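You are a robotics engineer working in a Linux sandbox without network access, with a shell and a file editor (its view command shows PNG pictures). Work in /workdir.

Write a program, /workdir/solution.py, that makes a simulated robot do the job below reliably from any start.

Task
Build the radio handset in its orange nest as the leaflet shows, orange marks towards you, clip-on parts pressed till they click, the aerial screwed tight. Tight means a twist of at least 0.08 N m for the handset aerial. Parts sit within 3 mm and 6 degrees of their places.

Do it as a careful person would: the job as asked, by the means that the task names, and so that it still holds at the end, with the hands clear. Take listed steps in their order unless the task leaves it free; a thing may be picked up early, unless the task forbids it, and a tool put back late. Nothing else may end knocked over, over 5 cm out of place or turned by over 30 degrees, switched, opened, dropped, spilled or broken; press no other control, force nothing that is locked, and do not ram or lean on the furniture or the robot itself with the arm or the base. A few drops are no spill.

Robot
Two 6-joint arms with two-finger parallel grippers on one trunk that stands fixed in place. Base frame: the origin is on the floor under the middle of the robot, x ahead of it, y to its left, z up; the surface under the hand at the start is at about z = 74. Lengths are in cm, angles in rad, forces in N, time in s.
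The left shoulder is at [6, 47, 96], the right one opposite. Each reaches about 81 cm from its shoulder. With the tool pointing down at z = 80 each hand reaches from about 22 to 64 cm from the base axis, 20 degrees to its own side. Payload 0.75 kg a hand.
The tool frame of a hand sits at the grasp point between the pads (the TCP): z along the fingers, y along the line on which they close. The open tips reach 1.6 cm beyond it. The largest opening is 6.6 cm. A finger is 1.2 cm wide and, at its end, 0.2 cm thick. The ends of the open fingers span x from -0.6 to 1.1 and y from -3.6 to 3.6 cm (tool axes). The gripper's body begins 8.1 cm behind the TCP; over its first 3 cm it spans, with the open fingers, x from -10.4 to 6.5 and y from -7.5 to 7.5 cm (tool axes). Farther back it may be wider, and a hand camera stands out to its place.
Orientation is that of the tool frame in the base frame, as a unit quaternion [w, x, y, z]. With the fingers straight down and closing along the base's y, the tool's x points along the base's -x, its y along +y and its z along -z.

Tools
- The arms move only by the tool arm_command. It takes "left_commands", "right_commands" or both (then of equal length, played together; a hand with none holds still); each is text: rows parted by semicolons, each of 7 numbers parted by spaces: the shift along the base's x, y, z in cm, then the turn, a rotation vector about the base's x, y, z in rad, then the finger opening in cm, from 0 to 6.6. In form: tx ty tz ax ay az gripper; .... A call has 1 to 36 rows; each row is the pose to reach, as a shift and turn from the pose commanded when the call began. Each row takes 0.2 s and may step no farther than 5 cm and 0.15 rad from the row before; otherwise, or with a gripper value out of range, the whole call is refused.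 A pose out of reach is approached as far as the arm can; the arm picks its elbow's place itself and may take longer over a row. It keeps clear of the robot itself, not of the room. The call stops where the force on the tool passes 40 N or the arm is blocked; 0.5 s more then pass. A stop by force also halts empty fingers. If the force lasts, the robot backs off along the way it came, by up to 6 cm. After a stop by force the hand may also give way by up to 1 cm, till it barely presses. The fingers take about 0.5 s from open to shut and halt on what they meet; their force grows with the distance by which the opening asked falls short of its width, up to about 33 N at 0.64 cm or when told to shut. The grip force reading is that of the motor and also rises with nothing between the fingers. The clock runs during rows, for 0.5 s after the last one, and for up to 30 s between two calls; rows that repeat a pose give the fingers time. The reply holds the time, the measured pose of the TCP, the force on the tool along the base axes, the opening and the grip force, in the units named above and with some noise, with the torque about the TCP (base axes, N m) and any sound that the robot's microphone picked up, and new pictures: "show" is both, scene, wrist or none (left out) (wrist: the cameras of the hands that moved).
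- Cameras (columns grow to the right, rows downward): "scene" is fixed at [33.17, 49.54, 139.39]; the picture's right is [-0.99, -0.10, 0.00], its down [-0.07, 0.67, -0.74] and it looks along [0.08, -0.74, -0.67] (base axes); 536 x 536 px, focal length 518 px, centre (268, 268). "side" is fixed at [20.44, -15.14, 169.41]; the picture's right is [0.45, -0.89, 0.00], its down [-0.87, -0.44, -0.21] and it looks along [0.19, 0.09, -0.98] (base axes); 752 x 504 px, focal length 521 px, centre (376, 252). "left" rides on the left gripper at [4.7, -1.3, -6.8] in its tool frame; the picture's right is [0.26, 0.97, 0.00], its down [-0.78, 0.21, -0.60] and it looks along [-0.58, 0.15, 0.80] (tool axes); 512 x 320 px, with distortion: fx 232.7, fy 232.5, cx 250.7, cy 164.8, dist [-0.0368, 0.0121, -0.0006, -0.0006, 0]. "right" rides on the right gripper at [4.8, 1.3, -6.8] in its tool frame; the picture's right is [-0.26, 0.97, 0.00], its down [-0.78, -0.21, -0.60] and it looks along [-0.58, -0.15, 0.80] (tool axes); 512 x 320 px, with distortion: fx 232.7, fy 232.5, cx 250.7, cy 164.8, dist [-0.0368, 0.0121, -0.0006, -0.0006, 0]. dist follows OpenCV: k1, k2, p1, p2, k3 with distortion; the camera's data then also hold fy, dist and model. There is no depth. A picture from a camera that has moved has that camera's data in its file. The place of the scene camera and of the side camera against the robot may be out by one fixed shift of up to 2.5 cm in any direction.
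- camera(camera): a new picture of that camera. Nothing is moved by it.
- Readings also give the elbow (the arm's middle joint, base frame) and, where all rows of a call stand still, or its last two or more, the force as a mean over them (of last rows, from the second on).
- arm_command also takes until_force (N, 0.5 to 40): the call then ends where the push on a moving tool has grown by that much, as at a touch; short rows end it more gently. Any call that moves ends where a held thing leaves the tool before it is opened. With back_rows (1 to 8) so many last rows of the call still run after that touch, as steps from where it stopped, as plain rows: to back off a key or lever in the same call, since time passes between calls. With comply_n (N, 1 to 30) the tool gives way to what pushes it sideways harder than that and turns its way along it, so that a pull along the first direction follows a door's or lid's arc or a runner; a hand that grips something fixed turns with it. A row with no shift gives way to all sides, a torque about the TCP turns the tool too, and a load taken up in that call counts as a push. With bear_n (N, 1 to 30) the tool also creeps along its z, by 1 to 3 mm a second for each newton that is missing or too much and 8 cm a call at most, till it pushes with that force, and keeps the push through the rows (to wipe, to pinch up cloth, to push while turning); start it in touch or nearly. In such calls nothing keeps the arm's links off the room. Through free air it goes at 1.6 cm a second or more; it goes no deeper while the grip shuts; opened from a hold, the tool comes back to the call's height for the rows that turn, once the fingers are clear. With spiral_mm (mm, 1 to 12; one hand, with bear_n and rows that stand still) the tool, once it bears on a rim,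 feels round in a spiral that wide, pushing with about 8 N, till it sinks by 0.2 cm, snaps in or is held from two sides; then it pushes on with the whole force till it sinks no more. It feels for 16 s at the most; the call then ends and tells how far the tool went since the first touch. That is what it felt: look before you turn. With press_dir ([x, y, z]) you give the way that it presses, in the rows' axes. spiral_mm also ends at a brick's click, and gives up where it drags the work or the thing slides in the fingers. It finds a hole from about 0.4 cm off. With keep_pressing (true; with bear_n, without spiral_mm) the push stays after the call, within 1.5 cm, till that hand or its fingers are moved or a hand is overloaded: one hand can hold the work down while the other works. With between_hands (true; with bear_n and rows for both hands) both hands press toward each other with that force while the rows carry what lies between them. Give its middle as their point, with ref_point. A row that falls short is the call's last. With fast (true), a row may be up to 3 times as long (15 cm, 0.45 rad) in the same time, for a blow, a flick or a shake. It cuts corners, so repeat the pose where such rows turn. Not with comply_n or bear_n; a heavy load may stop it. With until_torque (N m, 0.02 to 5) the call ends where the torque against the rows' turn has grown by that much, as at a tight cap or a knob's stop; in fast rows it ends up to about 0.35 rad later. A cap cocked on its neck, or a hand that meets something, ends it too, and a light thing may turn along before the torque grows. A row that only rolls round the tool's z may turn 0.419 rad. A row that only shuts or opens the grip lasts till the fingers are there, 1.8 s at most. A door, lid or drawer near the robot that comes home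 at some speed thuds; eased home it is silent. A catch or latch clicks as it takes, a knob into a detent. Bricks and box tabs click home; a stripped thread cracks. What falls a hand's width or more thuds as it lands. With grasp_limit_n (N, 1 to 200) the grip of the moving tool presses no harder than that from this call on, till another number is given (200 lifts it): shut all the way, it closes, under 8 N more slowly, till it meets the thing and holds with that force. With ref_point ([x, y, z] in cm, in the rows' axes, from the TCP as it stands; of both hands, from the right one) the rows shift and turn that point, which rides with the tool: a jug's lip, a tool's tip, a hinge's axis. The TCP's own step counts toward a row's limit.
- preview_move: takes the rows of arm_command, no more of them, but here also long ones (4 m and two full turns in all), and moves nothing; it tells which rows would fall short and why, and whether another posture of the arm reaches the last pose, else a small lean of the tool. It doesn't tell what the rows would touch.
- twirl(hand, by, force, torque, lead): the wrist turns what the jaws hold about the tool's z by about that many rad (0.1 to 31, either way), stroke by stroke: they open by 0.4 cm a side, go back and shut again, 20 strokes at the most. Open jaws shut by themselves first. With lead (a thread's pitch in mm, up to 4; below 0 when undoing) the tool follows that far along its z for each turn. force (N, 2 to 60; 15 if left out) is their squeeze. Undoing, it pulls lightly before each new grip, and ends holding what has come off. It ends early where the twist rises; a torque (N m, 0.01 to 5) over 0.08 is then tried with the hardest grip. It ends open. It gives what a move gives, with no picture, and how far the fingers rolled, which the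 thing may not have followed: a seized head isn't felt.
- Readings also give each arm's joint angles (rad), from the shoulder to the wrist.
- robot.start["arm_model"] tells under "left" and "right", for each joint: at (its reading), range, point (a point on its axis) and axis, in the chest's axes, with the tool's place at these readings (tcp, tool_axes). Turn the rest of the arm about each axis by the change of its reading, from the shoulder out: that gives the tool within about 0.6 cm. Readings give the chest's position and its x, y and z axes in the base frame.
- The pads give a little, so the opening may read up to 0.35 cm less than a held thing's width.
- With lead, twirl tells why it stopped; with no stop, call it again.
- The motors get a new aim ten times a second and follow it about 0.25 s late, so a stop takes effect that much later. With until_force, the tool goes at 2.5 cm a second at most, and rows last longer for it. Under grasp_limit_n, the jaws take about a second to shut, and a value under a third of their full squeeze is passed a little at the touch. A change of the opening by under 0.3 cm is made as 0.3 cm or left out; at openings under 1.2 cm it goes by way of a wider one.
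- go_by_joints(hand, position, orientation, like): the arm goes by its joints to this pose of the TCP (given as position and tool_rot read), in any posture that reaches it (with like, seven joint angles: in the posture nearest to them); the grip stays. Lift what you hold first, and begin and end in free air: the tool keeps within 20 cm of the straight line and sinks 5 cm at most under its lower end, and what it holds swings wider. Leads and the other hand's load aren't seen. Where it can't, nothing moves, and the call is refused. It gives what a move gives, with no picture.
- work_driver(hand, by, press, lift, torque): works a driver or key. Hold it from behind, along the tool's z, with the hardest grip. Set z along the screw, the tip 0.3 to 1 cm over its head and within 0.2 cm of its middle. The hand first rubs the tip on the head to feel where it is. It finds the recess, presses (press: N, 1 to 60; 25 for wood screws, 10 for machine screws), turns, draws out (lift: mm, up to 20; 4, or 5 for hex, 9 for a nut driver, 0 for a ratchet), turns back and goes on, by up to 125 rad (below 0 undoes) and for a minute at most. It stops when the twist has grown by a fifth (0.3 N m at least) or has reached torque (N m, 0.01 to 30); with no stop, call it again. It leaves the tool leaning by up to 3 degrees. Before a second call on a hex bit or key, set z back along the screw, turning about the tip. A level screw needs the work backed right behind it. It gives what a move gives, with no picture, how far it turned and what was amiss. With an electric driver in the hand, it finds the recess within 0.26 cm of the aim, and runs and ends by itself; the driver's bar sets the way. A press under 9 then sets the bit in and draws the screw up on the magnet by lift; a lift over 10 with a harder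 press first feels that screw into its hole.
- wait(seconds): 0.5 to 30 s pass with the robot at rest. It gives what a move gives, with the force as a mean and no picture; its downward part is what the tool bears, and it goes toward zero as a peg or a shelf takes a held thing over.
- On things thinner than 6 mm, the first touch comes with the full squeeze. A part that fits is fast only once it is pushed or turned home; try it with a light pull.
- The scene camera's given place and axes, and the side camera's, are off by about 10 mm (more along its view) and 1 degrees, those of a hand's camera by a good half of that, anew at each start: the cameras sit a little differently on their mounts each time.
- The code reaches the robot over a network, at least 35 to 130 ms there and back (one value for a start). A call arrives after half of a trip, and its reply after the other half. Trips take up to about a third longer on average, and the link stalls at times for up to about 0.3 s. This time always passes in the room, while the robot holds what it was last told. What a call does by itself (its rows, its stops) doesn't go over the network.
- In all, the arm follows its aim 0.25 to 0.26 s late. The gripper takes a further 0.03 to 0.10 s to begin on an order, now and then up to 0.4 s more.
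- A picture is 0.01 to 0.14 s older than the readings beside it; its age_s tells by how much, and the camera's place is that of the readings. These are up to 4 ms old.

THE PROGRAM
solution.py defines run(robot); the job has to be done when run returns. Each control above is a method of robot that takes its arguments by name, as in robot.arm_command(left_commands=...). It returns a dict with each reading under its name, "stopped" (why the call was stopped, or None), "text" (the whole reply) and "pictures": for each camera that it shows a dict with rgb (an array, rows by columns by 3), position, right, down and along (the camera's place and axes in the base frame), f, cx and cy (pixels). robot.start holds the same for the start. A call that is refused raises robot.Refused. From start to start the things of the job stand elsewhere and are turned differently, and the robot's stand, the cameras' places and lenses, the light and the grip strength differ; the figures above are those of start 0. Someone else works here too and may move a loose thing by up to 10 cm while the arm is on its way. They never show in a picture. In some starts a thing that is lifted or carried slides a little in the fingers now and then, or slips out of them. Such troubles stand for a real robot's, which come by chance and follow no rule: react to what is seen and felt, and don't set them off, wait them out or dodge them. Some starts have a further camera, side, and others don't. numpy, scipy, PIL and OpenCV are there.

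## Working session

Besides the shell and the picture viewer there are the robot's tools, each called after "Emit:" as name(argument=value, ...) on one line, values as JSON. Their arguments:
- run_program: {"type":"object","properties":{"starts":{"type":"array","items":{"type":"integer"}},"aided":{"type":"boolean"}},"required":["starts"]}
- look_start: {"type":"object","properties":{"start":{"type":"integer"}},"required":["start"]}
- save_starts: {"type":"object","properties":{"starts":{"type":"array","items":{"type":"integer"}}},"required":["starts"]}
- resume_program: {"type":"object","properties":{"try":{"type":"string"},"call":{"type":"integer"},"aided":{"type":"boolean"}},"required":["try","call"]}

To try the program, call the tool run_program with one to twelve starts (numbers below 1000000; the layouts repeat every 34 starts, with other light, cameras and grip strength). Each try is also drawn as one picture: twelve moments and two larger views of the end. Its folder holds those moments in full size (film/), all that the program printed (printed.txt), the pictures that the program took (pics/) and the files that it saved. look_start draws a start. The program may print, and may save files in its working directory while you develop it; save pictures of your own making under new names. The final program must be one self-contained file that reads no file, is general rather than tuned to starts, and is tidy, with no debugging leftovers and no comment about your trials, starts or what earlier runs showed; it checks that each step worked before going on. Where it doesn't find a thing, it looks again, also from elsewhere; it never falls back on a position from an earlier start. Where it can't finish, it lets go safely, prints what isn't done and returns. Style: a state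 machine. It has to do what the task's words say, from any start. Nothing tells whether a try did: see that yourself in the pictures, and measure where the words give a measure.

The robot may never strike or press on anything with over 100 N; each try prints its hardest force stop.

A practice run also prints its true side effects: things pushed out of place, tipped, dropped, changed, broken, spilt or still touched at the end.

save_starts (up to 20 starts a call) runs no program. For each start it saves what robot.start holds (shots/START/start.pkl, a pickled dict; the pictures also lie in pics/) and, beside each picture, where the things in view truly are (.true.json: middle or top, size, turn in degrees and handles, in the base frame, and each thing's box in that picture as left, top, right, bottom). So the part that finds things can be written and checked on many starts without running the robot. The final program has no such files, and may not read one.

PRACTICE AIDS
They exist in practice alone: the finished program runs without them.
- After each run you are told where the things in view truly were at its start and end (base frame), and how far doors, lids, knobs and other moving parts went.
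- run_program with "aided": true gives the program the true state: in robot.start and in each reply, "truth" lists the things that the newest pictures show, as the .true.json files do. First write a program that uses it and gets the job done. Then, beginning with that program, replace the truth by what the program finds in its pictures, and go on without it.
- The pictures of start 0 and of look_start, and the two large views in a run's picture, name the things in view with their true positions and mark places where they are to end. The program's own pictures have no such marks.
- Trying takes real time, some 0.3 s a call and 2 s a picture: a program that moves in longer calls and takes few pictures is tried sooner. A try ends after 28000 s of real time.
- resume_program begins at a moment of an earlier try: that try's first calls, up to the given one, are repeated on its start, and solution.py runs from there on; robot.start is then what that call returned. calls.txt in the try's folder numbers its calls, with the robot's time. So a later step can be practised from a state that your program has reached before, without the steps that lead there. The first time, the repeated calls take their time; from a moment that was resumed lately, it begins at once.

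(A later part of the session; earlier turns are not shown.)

```bash
cd /workdir; cat src/30_vision.py src/35_hand.py src/40_arm.py
```

```text
# ---------------------------------------------------------------- matching shapes to pictures

# What rises across an outline towards the inside of a thing of each paint, as weights of red, green and blue.
RISES = np.array([(0, 0, 0), (-.33, -.33, -.33), (.33, .33, .33), (1, -.2, -.8), (.55, .45, -1), (-.8, 1, -.2),
                  (-.65, -.35, 1), (1, -.6, -.4), (-.8, .1, 1)], np.float32)
# The middle and half width of the hues from orange to red, in degrees.
HUES = ((21, 11), (47, 12), (140, 35), (220, 25), (354, 13))
FARTHEST = 40


class View:
    """One picture, white-balanced, with its lens."""

    def __init__(self, picture):
        rgb = np.asarray(picture['rgb'], np.float32)
        coarse = cv2.resize(rgb, None, fx=0.125, fy=0.125, interpolation=cv2.INTER_AREA).reshape(-1, 3)
        grey = coarse[np.ptp(coarse, axis=1) < 0.3 * coarse.max(axis=1)]
        grey = grey if len(grey) > 50 else coarse
        bright = grey[grey.sum(axis=1) >= np.percentile(grey.sum(axis=1), 70)]
        self.rgb = rgb / np.maximum(np.median(bright, axis=0), 1).astype(np.float32)
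        self.size = np.array(rgb.shape[1::-1])
        self.focal = np.array([picture['f'], picture.get('fy', picture['f'])], float)
        self.middle = np.array([picture['cx'], picture['cy']], float) - PIXEL_ORIGIN
        self.lens = np.array(picture.get('dist', np.zeros(5)), float)
        self.told = frame(squared_up(np.array([picture[k] for k in ('right', 'down', 'along')], float).T),
                          picture['position'])
        self.blocked = np.zeros(rgb.shape[:2], np.uint8)

    def project(self, points):
        """Pixels of points that are given in the camera's axes."""
        flat = points[..., :2] / np.maximum(points[..., 2:], 0.3)
        x, y = flat[..., 0], flat[..., 1]
        k1, k2, p1, p2 = self.lens[:4]
        r2 = np.minimum(x * x + y * y, 3.0)
        scale = 1 + r2 * (k1 + r2 * k2)
        bent = np.stack([x * scale + 2 * p1 * x * y + p2 * (r2 + 2 * x * x),
                         y * scale + 2 * p2 * x * y + p1 * (r2 + 2 * y * y)], -1)
        return bent * self.focal + self.middle

    def rays(self, pixels):
        matrix = np.array([[self.focal[0], 0, self.middle[0]], [0, self.focal[1], self.middle[1]], [0, 0, 1]])
        flat = cv2.undistortPoints(np.asarray(pixels, float).reshape(-1, 1, 2), matrix, self.lens).reshape(-1, 2)
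        return np.c_[flat, np.ones(len(flat))]

    def on_level(self, pixels, z):
        """Where the rays through these pixels meet the level z."""
        rays = self.rays(pixels) @ self.pose[:3, :3].T
        return self.pose[:3, 3] + rays * ((z - self.pose[2, 3]) / np.minimum(rays[:, 2:], -1e-3))

    def shows(self, pixels, border=3):
        inside = ((pixels >= border) & (pixels <= self.size - 1 - border)).all(axis=-1)
        spots = np.clip(np.round(pixels), 0, self.size - 1).astype(int)
        return inside & (self.blocked[spots[..., 1], spots[..., 0]] == 0)

    def sample(self, pixels, image=None):
        pixels = np.asarray(pixels, np.float32)
        flat = pixels.reshape(len(pixels), -1, 2)
        out = cv2.remap(self.rgb if image is None else image, flat, None, cv2.INTER_LINEAR, borderMode=cv2.BORDER_REPLICATE)
        return out.reshape(pixels.shape[:-1] + out.shape[2:])

    @cached_property
    def paints(self):
        """For each pixel and paint, how well the one suits the other (0 to 1)."""
        soft = cv2.GaussianBlur(self.rgb, (0, 0), 0.8)
        hue, value = cv2.cvtColor(soft, cv2.COLOR_RGB2HSV)[..., 0], soft.max(axis=2)
        vivid = np.clip((np.ptp(soft, axis=2) / (value + 0.1) - 0.17) / 0.18, 0, 1)
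        greys = [np.clip(level / 0.2, 0, 1) * (1 - vivid) for level in (0.62 - value, value - 0.42)]
        tints = [np.clip(1.5 - np.abs((hue - middle + 180) % 360 - 180) / width, 0, 1) * vivid for middle, width in HUES]
        return np.stack([1 - vivid, *greys, *tints], -1)

    @cached_property
    def slopes(self):
        """The gradient against the local brightness, with a border: its products xx, xy, yy, and what it is for each paint."""
        soft = cv2.GaussianBlur(self.rgb, (0, 0), 1.2)
        level = cv2.GaussianBlur(self.rgb.max(axis=2), (0, 0), 3)[..., None] + 0.15
        dx, dy = (cv2.copyMakeBorder(cv2.Sobel(soft, cv2.CV_32F, *d, scale=0.125) / level, *[FARTHEST] * 4, cv2.BORDER_CONSTANT)
                  for d in ((1, 0), (0, 1)))
        third = np.full(3, 1 / 3, np.float32)
        return ((dx * dx) @ third, (dx * dy) @ third, (dy * dy) @ third), (dx @ RISES.T, dy @ RISES.T)

    @cached_property
    def hidden(self):
        return np.pad(self.blocked > 0, FARTHEST, constant_values=True)


@dataclass
class Edges:
    """The edge points of a shape that a view should show."""
    index: np.ndarray
    points: np.ndarray
    pixels: np.ndarray
    normals: np.ndarray
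    paints: np.ndarray
    weights: np.ndarray


@dataclass
class Match:
    """A shape's pose in the camera's axes, the share and number of edge points that agree, and their information."""
    pose: np.ndarray
    share: float = 0.0
    count: float = 0.0
    information: np.ndarray = field(default_factory=lambda: np.zeros((6, 6)))


def visible_edges(view, shape, pose, screens=(), most=700):
    """screens are other (shape, pose) that may stand in front."""
    table, eye = shape.table, inverse(pose)[:3, 3]
    sight = unit(eye - table[:, :3])
    one, other = (sight * table[:, 6:9]).sum(axis=1), (sight * table[:, 9:12]).sum(axis=1)
    crease = table[:, 12]
    outline = ((one > 0) != (other > 0)) & (crease >= 0)
    keep = outline | ((crease > 0) & (one > 0.05) & (other > 0.05)) | ((crease < 0) & (one > 0.15))
    keep &= np.abs((sight * table[:, 3:6]).sum(axis=1)) < 0.95
    seen = apply(pose, table[:, :3])
    index = np.flatnonzero(keep & (seen[:, 2] > 2) & view.shows(view.project(seen)))
    index = index[::1 + len(index) // (3 * most)]
    index = index[~shape.hides(eye, table[index, :3] + 0.02 * sight[index])]
    for screen, place in screens:
        back = inverse(place)
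        index = index[~screen.hides(back[:3, 3], apply(back, seen[index]), grow=0.1)]
    index = index[::1 + len(index) // most]
    rows, seen = table[index], seen[index]
    pixels = view.project(seen)
    along = view.project(seen + 0.01 * rows[:, 3:6] @ pose[:3, :3].T) - pixels
    normals = unit(along[:, ::-1] * [1, -1])
    outward = np.where(crease[index, None] < 0, rows[:, 9:12], rows[:, 6:9] + rows[:, 9:12])
    normals *= np.sign(((view.project(seen + 0.01 * outward @ pose[:3, :3].T) - pixels) * normals).sum(axis=1, keepdims=True))
    bounding = outline[index] | (crease[index] < 0)
    return Edges(index, rows[:, :3], pixels, normals, rows[:, 13].astype(int) * bounding,
                 np.where(bounding, 1.0, 0.5 * crease[index]))


def edge_strength(plain, rise, paints):
    """How well a gradient along the outward normal, of this size and this rise of the paint, suits an edge."""
    return np.where(paints[:, None] > 0, np.maximum(0.3 * plain - rise, 0), plain)


def edge_offsets(view, edges, reach):
    """How far along its normal each edge truly lies, and how clear it is (0 to 1)."""
    step = 0.5 if reach < 4 else 1.0
    across = np.arange(-np.ceil(reach / step) * step - 1.5, np.ceil(reach / step) * step + 1.51, step)
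    normals = edges.normals[:, None, None]
    spots = (edges.pixels[:, None, None] + across[None, :, None, None] * normals
             + np.array([-1.5, -0.5, 0.5, 1.5])[None, None, :, None] * normals[..., ::-1] * [1, -1])
    colours = view.sample(spots).mean(axis=2)
    span = int(round(2 / step))
    level = colours.max(axis=2).mean(axis=1)[:, None, None] + 0.15
    slope = (colours[:, span:] - colours[:, :-span]) / level
    strength = edge_strength(np.linalg.norm(slope, axis=2) / np.sqrt(3), (slope @ RISES[edges.paints, :, None])[..., 0], edges.paints)
    before, here, after = strength[:, :-2], strength[:, 1:-1], strength[:, 2:]
    places = across[span // 2 + 1:-span // 2 - 1]
    peaks = np.where((here >= before) & (here > after), here, 0)
    best = (np.sqrt(peaks) * np.exp(-0.5 * (places / reach) ** 2)).argmax(axis=1)
    pick = np.arange(len(best)), best
    bend = np.minimum(before[pick] - 2 * here[pick] + after[pick], -1e-6)
    offsets = places[best] + step * np.clip(0.5 * (before[pick] - after[pick]) / bend, -0.5, 0.5)
    clear = np.clip((peaks[pick] - 0.025) / 0.07, 0, 1)
    return offsets, clear * view.shows(edges.pixels + offsets[:, None] * edges.normals, 2)


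def edge_jacobian(view, edges, pose):
    """How each edge moves along its normal as the pose is nudged."""
    seen = apply(pose, edges.points)
    scaled = edges.normals * view.focal / seen[:, 2:]
    pull = np.c_[scaled, -(scaled * seen[:, :2]).sum(axis=1) / seen[:, 2]] @ pose[:3, :3]
    return np.c_[np.cross(edges.points, pull), pull]


def firmness(pose, axes, turns, shifts, about=(0, 0, 0)):
    """Information that holds a pose within these spreads, along axes (given like the pose), about a point of its own."""
    own = pose[:3, :3].T @ axes
    mix = np.zeros((6, 6))
    mix[:3, :3] = mix[3:, 3:] = own.T
    mix[3:, :3] = own.T @ np.cross(np.eye(3), np.asarray(about, float)).T
    return mix.T @ np.diag(1 / np.square(np.r_[np.broadcast_to(turns, 3), np.broadcast_to(shifts, 3)])) @ mix


def refine(view, shape, pose, prior, firm, screens=(), reaches=(6, 4, 2.5, 1.5, 1.5)):
    """Moves the pose till the shape's edges lie on the picture's, held towards the prior by firm."""
    match = Match(pose)
    for reach in reaches:
        edges = visible_edges(view, shape, pose, screens)
        if len(edges.index) < 8:
            return Match(pose)
        offsets, clear = edge_offsets(view, edges, reach)
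        jacobian = edge_jacobian(view, edges, pose)
        pulled, step = gap(pose, prior), np.zeros(6)
        spread = 0.5 + 0.2 * reach
        for width in (1.5 * reach, reach, max(0.6 * reach, 1.0)):
            left = offsets - jacobian @ step
            weights = clear * edges.weights / (1 + (2 * left / width) ** 2) ** 2 / spread ** 2
            information = jacobian.T @ (jacobian * weights[:, None])
            step = np.linalg.solve(information + firm, jacobian.T @ (weights * offsets) + firm @ pulled)
        pose = nudge(pose, step)
        agree = (edges.weights * clear * np.exp(-0.5 * ((offsets - jacobian @ step) / 0.7) ** 2)).sum()
        match = Match(pose, agree / edges.weights.sum(), agree, information)
    return match


def slide_search(view, shape, pose, radius, screens=()):
    """The best fit among sideways shifts by up to radius pixels, as (score, pose)."""
    edges = visible_edges(view, shape, pose, screens, most=130)
    if len(edges.index) < 8:
        return 0.0, pose
    radius = int(min(radius, FARTHEST))
    step = 2 if radius < 20 else 3
    span = np.arange(-(radius // step) * step, radius + 1, step)
    moves = np.stack(np.meshgrid(span, span), -1).reshape(-1, 2)
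    strides = [1, view.hidden.shape[1]]
    cells = ((np.round(edges.pixels).astype(int) + FARTHEST) @ strides)[:, None] + moves @ strides
    (xx, xy, yy), (dx, dy) = view.slopes
    x, y = edges.normals.T.astype(np.float32)[..., None]
    plain = np.sqrt(np.abs(x * x * xx.take(cells) + 2 * x * y * xy.take(cells) + y * y * yy.take(cells)))
    painted = cells * len(RISES) + edges.paints[:, None]
    strength = np.tanh(edge_strength(plain, x * dx.take(painted) + y * dy.take(painted), edges.paints) / 0.05)
    scores = edges.weights @ np.where(view.hidden.take(cells), 0.2, strength) / edges.weights.sum()
    best = (scores - 0.04 * (moves ** 2).sum(axis=1) / radius ** 2).argmax()
    middle = apply(pose, edges.points).mean(axis=0)
    ray = view.rays(view.project(middle) + moves[best])[0]
    return scores[best], shift(*(ray * middle[2] - middle)) @ pose


def paint_agreement(view, shape, pose, screens=()):
    """How well the shape's paints are seen where they should be (0 to 1); None where none is in view."""
    dots, eye = np.array(shape.dots).reshape(-1, 7), inverse(pose)[:3, 3]
    sight, seen = unit(eye - dots[:, :3]), apply(pose, dots[:, :3])
    shown = ((sight * dots[:, 3:6]).sum(axis=1) > 0.2) & view.shows(view.project(seen))
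    shown &= ~shape.hides(eye, dots[:, :3] + 0.05 * dots[:, 3:6])
    for screen, place in screens:
        back = inverse(place)
        shown &= ~screen.hides(back[:3, 3], apply(back, seen))
    if not shown.any():
        return None
    columns, rows = np.round(view.project(seen[shown])).astype(int).T
    paints = dots[shown, 6].astype(int)
    suits = view.paints[rows, columns, paints]
    return np.mean([suits[paints == paint].mean() for paint in np.unique(paints)])
# ---------------------------------------------------------------- the gripper

TIP = 1.6
PAD_X = 0.34
# Sections of a finger: z, then its span along x and, from the pad outwards, along y.
FINGER = np.array([(TIP, -0.154, 0.833, 0.0, 0.162), (-0.9, -1.019, 1.343, 0.232, 1.245), (-2.2, -1.6, 1.6, 0.25, 1.85),
                   (-5.5, -3.4, 1.6, 0.25, 2.0)])
KNUCKLE = np.array([(-3.0, -1.0, 1.8, 0.6, 3.4), (-5.5, -3.0, 2.0, 0.6, 4.0)])


def section(row, width, side):
    z, x0, x1, y0, y1 = row
    return np.array([(x0, y0, z), (x1, y0, z), (x1, y1, z), (x0, y1, z)]) * [1, side, 1] + side * width / 2 * Y


def finger_shape(width):
    """The outlines of the fingers' ends."""
    shape = Shape()
    for side in (-1, 1):
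        tip, root = (section(row, width, side) for row in FINGER[:2])
        shape.solid(np.vstack([tip, root]))
        normals = unit(np.cross(tip - root, np.roll(root, -1, axis=0) - root))
        normals *= np.sign((normals * (root - shape.corners[-1].mean(axis=0))).sum(axis=1, keepdims=True))
        for k in range(4):
            shape.edge(tip[k], root[k], normals[k - 1], normals[k], 'dark', 0)
            shape.edge(tip[k], tip[(k + 1) % 4], normals[k], Z, 'dark', 0)
    return shape


def block_fingers(view, mount, width):
    """Marks the pixels that the fingers cover."""
    for side, rows in product((-1, 1), (FINGER[:2], FINGER[1:3], FINGER[2:], KNUCKLE)):
        corners = np.vstack([section(row, width, side) for row in rows])
        pixels = view.project(apply(inverse(mount), corners))
        cv2.fillConvexPoly(view.blocked, cv2.convexHull(np.round(pixels).astype(np.int32)), 1)
    view.blocked = cv2.dilate(view.blocked, cv2.getStructuringElement(cv2.MORPH_ELLIPSE, (7, 7)))


def find_mount(view, told, width):
    """Where the camera truly sits on the gripper, from the fingers in its picture."""
    shape, prior = finger_shape(width), inverse(told)
    firm = firmness(prior, np.eye(3), 0.006, [0.35, 0.35, 0.7], about=told[:3, 3])
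    starts = sorted((slide_search(view, shape, shift(z=z) @ prior, 28) for z in np.arange(-1.6, 1.7, 0.4)), key=lambda s: -s[0])
    match = max((refine(view, shape, pose, prior, firm) for _, pose in starts[:3]), key=lambda m: m.share)
    return inverse(match.pose), match.share
# ---------------------------------------------------------------- the arms

SIDES = {'left': 1, 'right': -1}
UPPER_ARM, FOREARM, HAND = np.array([5.955, 0, 30.0]), 30.0, 19.97
CRANK = np.arctan2(UPPER_ARM[0], UPPER_ARM[2])
LOWEST = np.array([-2.9, -1.7, CRANK + 0.27, -2.9, 0.25, -2.93])
HIGHEST = np.array([2.9, 1.15, 2.9, 2.9, 2.08, 2.93])
DOWN = np.diag([-1.0, 1.0, -1.0])
WIDEST = 6.6

# The joints are springs (N m per rad) that sag under the arm's weight and stick within a band (rad).
STIFFNESS = np.array([90.0, 225.0, 215.0, 48.0, 78.0, 20.0])
SAG_BY_TOOL = np.array([0, 0.15, 0.10, 0.35, 0.35, 0]) * 1e-3
SAG_BY_WRIST = np.array([0, 0.26, 0.23, 0, 0, 0]) * 1e-3
BAND = np.array([4.3, 2.5, 8.0, 1.5, 1.5, 3.5]) * 1e-3
BAND_BY_SAG = np.array([0, 0.5, 0, 0, 0, 0])


class Setback(Exception):
    """A step did not work out; the message says how."""


def spins(axis, angles):
    """Rotations about the y (1) or z (2) axis."""
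    out = np.zeros(np.shape(angles) + (3, 3))
    a, b = (axis + 1) % 3, (axis + 2) % 3
    out[..., axis, axis] = 1
    out[..., a, a] = out[..., b, b] = np.cos(angles)
    out[..., b, a] = np.sin(angles)
    out[..., a, b] = -out[..., b, a]
    return out


class Linkage:
    """The geometry of one arm: waist, shoulder, elbow, forearm roll, wrist pitch, wrist roll."""

    def __init__(self, side, chest):
        self.shoulder = np.asarray(chest, float) + [6.0, 47.0 * SIDES[side], 0]
        self.signs = np.where([1, 0, 0, 1, 0, 1], -SIDES[side], 1)

    def chain(self, joints):
        """The tool's pose, and a point on and the direction of each joint's axis."""
        rotation, place, points, axes = np.eye(3), self.shoulder, [], []
        links = (0 * Z, UPPER_ARM, 0 * Z, FOREARM * Z, 0 * Z, HAND * Z)
        for axis, sign, angle, link in zip((2, 1, 1, 2, 1, 2), self.signs, joints, links):
            rotation = rotation @ spins(axis, sign * angle)
            points.append(place)
            axes.append(sign * rotation[:, axis])
            place = place + rotation @ link
        return frame(rotation, place), np.array(points), np.array(axes)

    def tool(self, joints):
        return self.chain(joints)[0]

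    def jacobian(self, joints, point=None):
        """How the tool turns, and how a point on it shifts, for each joint (base axes)."""
        tool, points, axes = self.chain(joints)
        return np.c_[axes, np.cross(axes, (tool[:3, 3] if point is None else point) - points)].T

    def solve(self, poses):
        """Joint angles for one tool pose or many; out of reach, the elbow comes out straight."""
        wrist = poses[..., :3, 3] - HAND * poses[..., :3, 2] - self.shoulder
        upper = np.linalg.norm(UPPER_ARM)
        bend = np.arccos(np.clip(((wrist ** 2).sum(axis=-1) - upper ** 2 - FOREARM ** 2) / (2 * upper * FOREARM), -1, 1))
        waist = np.arctan2(wrist[..., 1], wrist[..., 0])
        lean = (np.arctan2(np.hypot(wrist[..., 0], wrist[..., 1]), wrist[..., 2])
                - np.arctan2(FOREARM * np.sin(bend), upper + FOREARM * np.cos(bend)))
        rest = np.swapaxes(spins(2, waist) @ spins(1, lean + bend), -1, -2) @ poses[..., :3, :3]
        return self.signs * np.stack([waist, lean - CRANK, bend + CRANK, np.arctan2(rest[..., 1, 2], rest[..., 0, 2]),
                                      np.arccos(np.clip(rest[..., 2, 2], -1, 1)),
                                      np.arctan2(rest[..., 2, 1], -rest[..., 2, 0])], -1)

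    def sag(self, joints):
        tool, points, axes = self.chain(joints)
        return (SAG_BY_TOOL * np.cross(tool[:3, 3] - points, axes)[:, 2]
                + SAG_BY_WRIST * np.cross(points[4] - points, axes)[:, 2])


class Arm:
    """Moves one arm in the joint angles that its motors read, making up for sag and friction."""

    def __init__(self, robot, side):
        self.robot, self.side = robot, side
        self.linkage = Linkage(side, robot.start['chest position'])
        self.bias, self.lean = np.zeros(6), np.zeros(6)
        self.aim, self.opening = None, WIDEST
        self.sounds = []
        self.read(robot.start)

    def read(self, reply):
        self.reply = reply
        joints = np.delete(reply[self.side + '_joint angles'], 2)
        missing = reply[self.side + '_position'] - self.linkage.tool(joints)[:3, 3]
        self.joints = joints + np.linalg.pinv(self.linkage.jacobian(joints)[3:]) @ missing
        self.width = reply[self.side + '_width']
        self.force = np.array(reply.get(self.side + '_mean force', reply[self.side + '_wrist_force']), float)
        if reply.get('sound'):
            self.sounds.append(str(reply['sound']))

    def regain(self):
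        """Makes the commanded pose known again; for free air only."""
        aim = np.clip(self.joints - self.linkage.sag(self.joints), LOWEST - 0.1, HIGHEST + 0.1)
        pose = self.linkage.tool(aim)
        self.read(self.robot.go_by_joints(hand=self.side, position=pose[:3, 3].tolist(),
                                          orientation=np.roll(Rotation.from_matrix(pose[:3, :3]).as_quat(), 1).tolist(),
                                          like=np.insert(aim, 2, 0).tolist()))
        self.aim, self.bias, self.lean = aim, np.zeros(6), np.zeros(6)

    def aim_for(self, joints, lean):
        sag = self.linkage.sag(joints)
        return joints - sag - self.bias + lean * (BAND + BAND_BY_SAG * np.abs(sag))

    def send(self, aims, openings=None, **options):
        """Commands these joint angles, a row each, or more rows where the step is too long for one."""
        rows, before = [], self.aim
        for aim, opening in zip(aims, np.broadcast_to(self.opening if openings is None else openings, len(aims))):
            step = np.linalg.norm(gap(self.linkage.tool(before), self.linkage.tool(aim)).reshape(2, 3), axis=1)
            count = int(max(step / [0.145, 4.8])) + 1
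            rows += [(before + (aim - before) * k / count, opening) for k in range(1, count + 1)]
            before = aim
        while rows:
            now, rows = rows[:36], rows[36:]
            origin = self.linkage.tool(self.aim)
            poses = [self.linkage.tool(aim) for aim, _ in now]
            text = ';'.join(' '.join(f'{number:.5f}' for number in (*(pose - origin)[:3, 3],
                                                                    *rotvec(pose[:3, :3] @ origin[:3, :3].T), opening))
                            for pose, (_, opening) in zip(poses, now))
            self.read(self.robot.arm_command(**{self.side + '_commands': text}, **({} if rows else options)))
            self.aim, self.opening = now[-1]
            if self.reply['stopped']:
                self.aim = self.joints
                raise Setback(f'the {self.side} arm was stopped: {self.reply["stopped"]}')

    def follow(self, path, openings=None, **options):
        """Goes through these joint angles, leaning on each joint the way that it has to go."""
        aims, before = [], self.joints
        for joints in path:
            self.lean = np.clip(self.lean + (joints - before) / 0.001, -1, 1)
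            aims.append(self.aim_for(joints, self.lean))
            before = joints
        self.send(aims, openings, **options)

    def give(self, joints, force, point=None, torque=(0, 0, 0)):
        """By how much the joints yield when the tool pushes with this force at a point."""
        return self.linkage.jacobian(joints, point).T @ np.r_[torque, np.asarray(force) / 100] / STIFFNESS
```

```bash
cd /workdir; cat src/45_belief.py src/50_plan.py src/55_motion.py
```

```text
# ---------------------------------------------------------------- what is known, and how well


class Calibration:
    """What an arm's readings miss: joint offsets, flex under its weight, play that changes as it moves, the gripper's seat."""

    PLAY = np.array([1.5, 1.5, 1.5, 2.5, 2.5, 3.0]) * 1e-3
    SPREADS = np.r_[[0.03] * 6, [1.0] * 6, PLAY, [0.006] * 3, [0.1] * 3]

    def __init__(self, linkage, mount):
        self.linkage, self.mount = linkage, mount
        self.values = np.zeros(24)
        self.seen_from = None

    def correct(self, step):
        self.values = self.values + step

    def error(self, joints):
        offsets, flex, play, _ = self.values.reshape(4, 6)
        return offsets + flex * self.linkage.sag(joints) + play

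    def tool(self, joints):
        return nudge(self.linkage.tool(joints + self.error(joints)), self.values[18:])

    def joints_for(self, tools, near=None):
        """The readings at which the tool truly takes one pose, or roughly many poses like those near these readings."""
        joints = self.linkage.solve(tools @ inverse(nudge(np.eye(4), self.values[18:])))
        return joints - self.error(joints - self.error(joints) if near is None else near)

    def sensitivity(self, joints, pose):
        """How a thing that rides with the tool is nudged by each of the values."""
        by_joints = np.kron(np.eye(2), pose[:3, :3].T) @ self.linkage.jacobian(joints + self.error(joints), pose[:3, 3])
        return np.c_[by_joints, by_joints * self.linkage.sag(joints), by_joints, carried(inverse(self.tool(joints)) @ pose)]


class Belief:
    """A Kalman filter over the arms' calibrations and the poses of the nest and the parts."""

    FLOOR = np.diag(np.square([0.002] * 3 + [0.015] * 3))

    def __init__(self):
        self.cov, self.slots = np.zeros((0, 0)), {}

    def reset(self, member, cov):
        """From now on the member is known this well, and apart from all else."""
        if member not in self.slots:
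            self.slots[member] = slice(len(self.cov), len(self.cov) + len(cov))
            self.cov = np.pad(self.cov, (0, len(cov)))
        slot = self.slots[member]
        self.cov[slot], self.cov[:, slot] = 0, 0
        self.cov[slot, slot] = cov

    def loosen(self, member, cov):
        self.cov[self.slots[member], self.slots[member]] += cov

    def drift(self, calibration, joints):
        """Forgets as much of an arm's play as its way from the last picture to these readings calls for."""
        if calibration.seen_from is not None:
            way = np.abs(joints - calibration.seen_from)
            kept = np.exp(-way.max() / 0.5 - 0.1 * np.tanh(way / 0.003))
            index = self.slots[calibration].start + np.arange(12, 18)
            calibration.values[12:18] *= kept
            self.cov[index] *= kept[:, None]
            self.cov[:, index] *= kept
            self.cov[index, index] += (1 - kept ** 2) * calibration.PLAY ** 2
        calibration.seen_from = joints

    def sensitivity(self, view, body):
        """How the body's pose against the camera is nudged by each unknown."""
        out = np.zeros((6, len(self.cov)))
        out[:, self.slots[body]] = np.eye(6)
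        if body.carrier is not view.hand:
            out[:, self.slots[view.hand.calibration]] = -view.hand.calibration.sensitivity(view.joints, body.pose)
            if body.carrier:
                out[:, self.slots[body.carrier]] = carried(body.local)
        return out

    def spread(self, view, body):
        """The covariance of the body's pose against the camera."""
        sensitivity = self.sensitivity(view, body)
        return sensitivity @ self.cov @ sensitivity.T + self.FLOOR

    def absorb(self, view, body, match):
        """Takes in a match that was made with the present spread as its prior."""
        sensitivity, firm = self.sensitivity(view, body), np.linalg.inv(self.spread(view, body))
        gain = self.cov @ sensitivity.T @ firm
        before = view.sees(body)
        wanted = sensitivity @ gain @ gap(before, match.pose)
        self.correct(gain @ gap(before, match.pose))
        self.correct(gain @ (wanted - gap(before, view.sees(body))))
        self.cov -= gain @ (np.linalg.inv(firm) - np.linalg.inv(firm + match.information)) @ gain.T
        self.cov = (self.cov + self.cov.T) / 2

    def correct(self, step):
        for member, slot in self.slots.items():
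            member.correct(step[slot])
# ---------------------------------------------------------------- planning grasps

PLAY, SEAT_PLAY, STANDOFF = 0.5, 0.3, 3.8
SKEWS = np.radians([0, -12, 12, -25, 25])
# For fingertips, fingers and body: the margin kept sideways, and the least and an ample height over things.
CLEARANCES = ((0.06, 0.1, 0.3), (0.35, 0.3, 1.0), (0.9, 0.6, 4.0))


def lattice(xs, ys, zs, spacing):
    return np.array(list(product(*(np.linspace(a, b, int(np.ceil((b - a) / spacing)) + 1) for a, b in (xs, ys, zs)))))


def finger_points(rows, count, width, opening):
    """Points on the space that both fingers sweep between two widths."""
    steps = np.linspace(0, 1, count)[:, None]
    return np.array([(x, side * y, z) for z, x0, x1, y0, y1 in rows[0] + steps * (rows[1] - rows[0])
                     for x in (x0, (x0 + x1) / 2, x1) for y in (width / 2 + y0, opening / 2 + y1) for side in (-1, 1)])


def gripper_points(width, opening):
    """The gripper's surface, in three groups from the fingertips to the body."""
    around = np.linspace(0, 2 * np.pi, 12, endpoint=False)
    wrist = [(4 * np.cos(a), 4 * np.sin(a), z) for a in around for z in (-13, -16, -19, -22)]
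    return (finger_points(FINGER[:2], 7, width, opening),
            np.vstack([finger_points(rows, 4, width, opening) for rows in (FINGER[1:3], FINGER[2:], KNUCKLE)]),
            np.vstack([lattice((-10.4, 6.5), (-7.5, 7.5), (-8.1, -8.1), 1.9), lattice((3.0, 6.4), (-3.4, 3.4), (-7.0, -5.6), 1.7), wrist]))


@dataclass
class Grasp:
    """The tool's pose in a part's axes, the width between the pads, and what speaks against it."""
    pose: np.ndarray
    width: float
    cost: float


def grasps_of(part):
    """Ways to hold a part; those that its symmetry makes of them are left out."""
    found = []
    for hold in part.holds:
        spans = np.array(hold.spans)
        width = np.ptp(spans[hold.axis])
        spans[hold.axis] = spans[hold.axis].mean()
        face = lattice(*spans, 0.1)
        area = np.prod(np.delete(np.ptp(spans, axis=1), hold.axis)) / len(face)
        gripper = np.vstack(gripper_points(width + 0.1, width + 2 * PLAY))
        for side, angle, point, depth in product((1, -1) if part.symmetry == 1 else (1,), np.radians(np.arange(0, 360, 7.5)),
                                                 hold.points, (-0.2, 0.0, 0.2, 0.45, 0.8)):
            across = side * np.eye(3)[hold.axis]
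            forward = turn(angle * across) @ np.eye(3)[hold.axis - 1]
            rotation = np.c_[np.cross(across, forward), across, forward]
            pose = frame(rotation, point - rotation @ [PAD_X, 0, TIP - depth])
            x, _, z = apply(inverse(pose), face).T
            covered = area * ((z < TIP) & (z > 0) & (np.abs(x - PAD_X) < 0.5 + 0.25 * (TIP - z))).sum()
            if covered > 0.22:
                found.append(Grasp(pose, width, hold.cost + 0.5 / covered + 0.12 * (point[0] - part.shape.centre[0]) ** 2))
        mine = [grasp for grasp in found if grasp.width == width]
        poses = np.array([grasp.pose for grasp in mine])
        touching = part.shape.holds(placed(poses, gripper), grow=0.02).any(axis=1)
        found = [grasp for grasp in found if grasp.width != width] + [g for g, bad in zip(mine, touching) if not bad]
    return found


def placed(poses, points):
    """The points at each of the poses."""
    return points @ np.swapaxes(poses[:, :3, :3], 1, 2) + poses[:, None, :3, 3]


class Relief:
    """How high things stand over the table; behind x = back the leaflet is taken to rise."""

    CELL, CORNER, CELLS = 0.125, np.array([12.0, -58.0]), np.array([608, 928])

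    def __init__(self, level, back, things):
        self.level = level
        self.xs, self.ys = (self.CORNER[k] + self.CELL * np.arange(self.CELLS[k]) for k in (0, 1))
        self.heights = (level + 1.3 * np.maximum(self.xs[:, None] - back, 0) + 0 * self.ys).astype(np.float32)
        for shape, pose in things:
            for corners in shape.corners:
                corners = apply(pose, corners)
                cells = self.cells(corners)
                low, high = cells.min(axis=0), cells.max(axis=0) + 1
                window = self.heights[low[0]:high[0], low[1]:high[1]]
                outline = cv2.convexHull((cells - low)[:, ::-1].astype(np.int32))
                np.maximum(window, cv2.fillConvexPoly(np.zeros_like(window), outline, float(corners[:, 2].max())), out=window)
        self.grown = {}

    def cells(self, points):
        return np.clip(((points[..., :2] - self.CORNER) / self.CELL).astype(int), 0, self.CELLS - 1)

    def headroom(self, poses, points, margin):
        """For each pose, the least height of the points over all that lies within the margin of them."""
        if margin not in self.grown:
            size = 2 * int(np.ceil(margin / self.CELL)) + 1
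            self.grown[margin] = cv2.dilate(self.heights, cv2.getStructuringElement(cv2.MORPH_ELLIPSE, (size, size)))
        points = placed(poses, points)
        cells = self.cells(points)
        return (points[..., 2] - self.grown[margin][cells[..., 0], cells[..., 1]]).min(axis=1)

    @cached_property
    def space(self):
        """How far each place is from the nearest thing."""
        return self.CELL * cv2.distanceTransform((self.heights < self.level + 0.1).astype(np.uint8), cv2.DIST_L2, 5)


def strain(joints):
    """What speaks against postures; without bound where they cannot be taken."""
    room = np.minimum(joints - LOWEST, HIGHEST - joints)
    cost = (np.maximum(0, 1 - room / [0.2, 0.2, 0.25, 0.3, 0.25, 0.25]) ** 2) @ [1, 1, 4, 2, 3, 1] + 0.15 * joints[..., 3] ** 2
    return np.where((room > 0).all(axis=-1), cost, np.inf)


def turns_of(part, count=None):
    return np.array([frame(turn(angle * Z)) for angle in np.linspace(0, 2 * np.pi, count or part.symmetry, endpoint=False)])


@dataclass
class Rating:
    """For a part at a pose, and for each hand and grasp: the cost of holding it so, the tool's pose and its opening."""
    pose: np.ndarray
    costs: np.ndarray
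    tools: np.ndarray
    openings: np.ndarray


@dataclass
class Move:
    """One hand takes a part up with the tool at reach (the part's axes), and to the target with the tool at drop."""
    side: str
    grasp: Grasp
    reach: np.ndarray
    opening: float
    target: np.ndarray
    drop: np.ndarray
    cost: float


class Planner:
    """Finds the cheapest chain of grasps that takes a part to its seat, by way of free places on the table if need be."""

    REGRASP, HOMES = 7.0, ((33, 0), (35, 15), (35, -15))

    def __init__(self, part, grasps, hands):
        self.part, self.grasps, self.hands = part, grasps, hands
        self.poses = np.array([grasp.pose for grasp in grasps])
        self.widths = np.array([grasp.width for grasp in grasps])
        self.costs = np.array([grasp.cost for grasp in grasps])

    def rate(self, pose, relief, seat=False, skews=(0.0,), slack=1.0):
        """With skews, the fingers may also meet the part askew and turn it as they close."""
        turns = turns_of(self.part)
        tools = (pose @ turns)[:, None] @ self.poses
        pads = tools[..., :3, :3] @ [PAD_X, 0, TIP - 0.5] + tools[..., :3, 3]
        tools = np.concatenate([frame(turn(skew * Z)) @ tools for skew in skews])
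        tools[..., :3, 3] = np.tile(pads, (len(skews), 1, 1)) - tools[..., :3, :3] @ [PAD_X, 0, TIP - 0.5]
        skew = np.abs(np.repeat(skews, len(turns)))[:, None] + 0 * self.widths
        spans = self.widths / np.cos(skew) + 1.6 * np.tan(skew)
        possible = (np.abs(tools[..., 2, 1]) < 0.15) & (tools[..., 2, 2] < -0.5) & (spans < WIDEST - 0.6)
        openings = np.minimum(spans + 2 * (SEAT_PLAY if seat else PLAY), WIDEST)
        these = tools[possible]
        tilt = np.arcsin(these[:, 2, 0])
        cost = np.array([strain(hand.calibration.joints_for(these, hand.arm.joints)) for hand in self.hands.values()])
        cost += np.where(tilt < 0, 4.0 if seat else 2.5, 2.0) * tilt ** 2 + 12 * skew[possible]
        sizes = np.c_[np.broadcast_to(self.widths, possible.shape)[possible], openings[possible]]
        for size in np.unique(sizes, axis=0):
            for points, (margin, least, ample) in zip(gripper_points(*size), CLEARANCES):
                left = (sizes == size).all(axis=1) & np.isfinite(cost).any(axis=0)
                room = relief.headroom(these[left], points, margin * slack)
                if ample > 1 and not seat:
                    room = np.minimum(room, relief.headroom(these[left] @ shift(z=-STANDOFF), points, margin * slack))
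                cost[:, left] += np.where(room > least * slack, 3 * np.maximum(0, 1 - room / ample) ** 2, np.inf)
        costs = np.full((len(cost), *possible.shape), np.inf)
        costs[:, possible] = cost
        best = costs.argmin(axis=1), np.arange(len(self.grasps))
        return Rating(pose, costs.min(axis=1), tools[best], openings[best])

    def stops(self, relief):
        """Poses in which the part could be laid down."""
        part, poses = self.part, []
        radius = np.linalg.norm(part.shape.hull - part.shape.centre, axis=1).max()
        for x, y in self.HOMES:
            cost = (np.hypot(relief.xs[:, None] - x, relief.ys - y) + 4 * np.maximum(0, radius + 3 - relief.space)
                    + 10 * np.maximum(0, 29 + radius / 2 - relief.xs[:, None]))
            row, column = np.unravel_index(cost.argmin(), cost.shape)
            place = np.array([relief.xs[row], relief.ys[column], relief.level])
            for rest in part.rests[:2]:
                for rotation in turns_of(part, 24)[:24 // part.symmetry if abs(rest[2, 2]) > 0.9 else 24, :3, :3]:
                    pose = part.resting(rotation @ rest, place)
                    if relief.space[tuple(relief.cells(apply(pose, part.shape.table[::8, :3])).T)].min() > 1.0:
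                        poses.append(pose)
        return poses

    def link(self, source, target):
        costs = source.costs + target.costs + self.costs
        hand, index = best = np.unravel_index(costs.argmin(), costs.shape)
        return Move(list(self.hands)[hand], self.grasps[index], inverse(source.pose) @ source.tools[best], source.openings[best],
                    target.pose, target.tools[best], costs[best])

    def chain(self, source, seat, relief):
        """The moves, or none where there is no way."""
        first, last = self.rate(source, relief), self.rate(seat, relief, seat=True)
        chains = [[self.link(first, last)]]
        if chains[0][0].cost < self.REGRASP + 4:
            return chains[0]
        first = self.rate(source, relief, skews=SKEWS)
        if not np.isfinite(first.costs.min() + last.costs.min()):
            return []
        stops = [self.rate(pose, relief) for pose in self.stops(relief)]
        heads, tails = [self.link(first, stop) for stop in stops], [self.link(stop, last) for stop in stops]
        chains += zip(heads, tails)
        if min(map(self.price, chains)) > 2 * self.REGRASP + 8:
            cheapest = [np.argsort([move.cost for move in moves])[:60] for moves in (heads, tails)]
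            chains += [(heads[a], self.link(stops[a], stops[b]), tails[b]) for a, b in product(*cheapest)]
        best = min(chains, key=self.price)
        return list(best) if np.isfinite(self.price(best)) else []

    def price(self, chain):
        return sum(move.cost for move in chain) + self.REGRASP * (len(chain) - 1) if chain else np.inf
# ---------------------------------------------------------------- moving a hand


class HandView(View):
    """A picture from a hand's camera."""

    def __init__(self, picture, hand):
        super().__init__(picture)
        self.hand, self.joints, self.width = hand, hand.arm.joints, hand.arm.width
        block_fingers(self, hand.calibration.mount, self.width)

    @property
    def pose(self):
        return self.hand.calibration.tool(self.joints) @ self.hand.calibration.mount

    def sees(self, body):
        """The body's pose in the camera's axes, as far as it is known."""
        return inverse(self.pose) @ body.pose


def line(start, goal, count):
    step = np.r_[rotvec(goal[:3, :3] @ start[:3, :3].T), (goal - start)[:3, 3]]
    return [frame(turn(k * step[:3]) @ start[:3, :3], start[:3, 3] + k * step[3:]) for k in np.linspace(0, 1, count)]


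def raised(pose, height):
    return shift(z=height) @ pose


class Hand:
    """An arm with its gripper and camera, moved in true poses."""

    FAST, SLOW, TURN = 4.2, 0.5, 0.135

    def __init__(self, robot, side, belief):
        self.robot, self.side, self.belief = robot, side, belief
        self.arm = Arm(robot, side)
        view = View(robot.start['pictures'][side])
        mount, _ = find_mount(view, inverse(self.arm.linkage.tool(self.arm.joints)) @ view.told, self.arm.width)
        self.calibration = Calibration(self.arm.linkage, mount)
        belief.reset(self.calibration, np.diag(Calibration.SPREADS ** 2))
        self.load = None
        self.parking = frame(turn(-0.6 * SIDES[side] * Z) @ DOWN, (30, 43 * SIDES[side], 101))

    @property
    def pose(self):
        return self.calibration.tool(self.arm.joints)

    def joints_for(self, tool):
        return np.clip(self.calibration.joints_for(tool), LOWEST - 0.05, HIGHEST + 0.05)

    def joints_along(self, tools):
        path = np.unwrap([self.calibration.joints_for(tool) for tool in tools], axis=0)
        return np.clip(path, LOWEST - 0.05, HIGHEST + 0.05)

    def run(self, path, stride, opening=None, look=False):
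        """Goes along a dense path of joint angles, easing in and out, at most stride a row."""
        tools = [self.arm.linkage.tool(joints) for joints in path]
        steps = np.array([gap(a, b) for a, b in zip(tools, tools[1:])]).reshape(-1, 2, 3)
        lengths = np.maximum((np.linalg.norm(steps, axis=2) / [self.TURN, stride]).max(axis=1),
                             np.abs(np.diff(path, axis=0)).max(axis=1) / 0.16)
        marks = np.r_[0, np.cumsum(lengths)]
        speeds, ramp = np.ones(1), 1.5 + stride / 2
        while speeds.sum() < marks[-1] or speeds.max() * ramp > len(speeds) + 1:
            counts = np.arange(1, len(speeds) + 2)
            speeds = np.minimum(1, np.minimum(counts, counts[::-1]) / ramp)
        places = np.cumsum(speeds) * marks[-1] / speeds.sum()
        rows = np.array([np.interp(places, marks, angles) for angles in np.transpose(path)]).T
        if not look:
            return self.arm.follow(rows, opening)
        self.arm.follow([*rows, rows[-1]], opening, show='wrist')
        return self.view(self.arm.reply)

    def view(self, reply):
        self.belief.drift(self.calibration, self.arm.joints)
        return HandView(reply['pictures'][self.side], self)

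    def swing(self, joints, look=False):
        """Goes straight by the joints; for free air only."""
        self.arm.bias /= 2
        return self.run(np.linspace(self.arm.joints, joints, 20), self.FAST, look=look)

    def glide(self, goal, stride=2.0, opening=None, look=False):
        """Goes in a straight line."""
        return self.run(self.joints_along(line(self.pose, goal, 8)), stride, opening, look)

    def points(self, opening=None):
        """Points on the gripper and its load, in the tool's axes."""
        groups = list(gripper_points(*sorted([self.arm.width, opening or self.arm.width])))
        return np.vstack(groups + ([apply(self.load.local, self.load.shape.table[::5, :3])] if self.load else []))

    def travel(self, goal, relief, opening=None, look=False):
        """Goes up, over all things and down to the goal."""
        start, points = self.pose, self.points(opening)
        for rise in (0, 1.5, 3, 5, 7, 9, 12, 15, 19):
            top = max(start[2, 3], goal[2, 3]) + rise
            up, down = (self.joints_along(line(pose, raised(pose, top - pose[2, 3]), 6)) for pose in (start, goal))
            over = np.linspace(up[-1], down[-1], 30)
            if relief.headroom(np.array([self.calibration.tool(joints) for joints in over]), points, 1.5).min() > 1.5:
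                break
        self.arm.bias /= 2
        return self.run(np.vstack([up, over, down[::-1]]), self.FAST, opening, look)

    def miss(self, goal, point=(PAD_X, 0, TIP)):
        """How far a point of the tool is from where the goal wants it."""
        return apply(self.pose, point) - apply(goal, point)

    def learn(self, goal):
        """Makes up, from now on, for some of what the arm has missed a goal in free air by."""
        self.arm.bias = self.arm.bias + 0.4 * (self.arm.joints - self.joints_for(goal))

    def settle(self, goal, tolerance, point=(PAD_X, 0, TIP), tries=5):
        for _ in range(tries):
            miss = self.miss(goal, point)
            if np.linalg.norm(miss * [1, 1, 0.5]) < tolerance:
                break
            self.arm.follow([self.joints_for(goal)])
            self.learn(goal)

    def press(self, goal, point, force):
        """Pushes a point of the tool down, at the height where it is, with about this force."""
        joints = self.joints_for(raised(goal, self.miss(goal, point)[2]))
        aim = self.arm.aim_for(joints, 0) + self.arm.give(joints, -force * Z, apply(self.arm.linkage.tool(joints), point))
        self.arm.send([self.arm.aim + (aim - self.arm.aim) * share for share in (0.5, 1, 1)])

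    def blank(self):
        """A view that only tells what the fingers hide now."""
        return HandView(self.robot.start['pictures'][self.side], self)

    def grip(self, opening):
        self.arm.send([self.arm.aim], opening)

    def look(self):
        return self.view(self.robot.camera(camera=self.side))

    def aimed(self, eye, target, azimuth):
        """The tool pose from which the camera at eye sees the target just beyond the fingertips, with azimuth upwards."""
        along = unit(np.subtract(target, eye))
        right = unit(np.cross(along, [np.cos(azimuth), np.sin(azimuth), 0]))
        return frame(np.c_[right, np.cross(along, right), along] @ turn(-0.2 * X), eye) @ inverse(self.calibration.mount)
```

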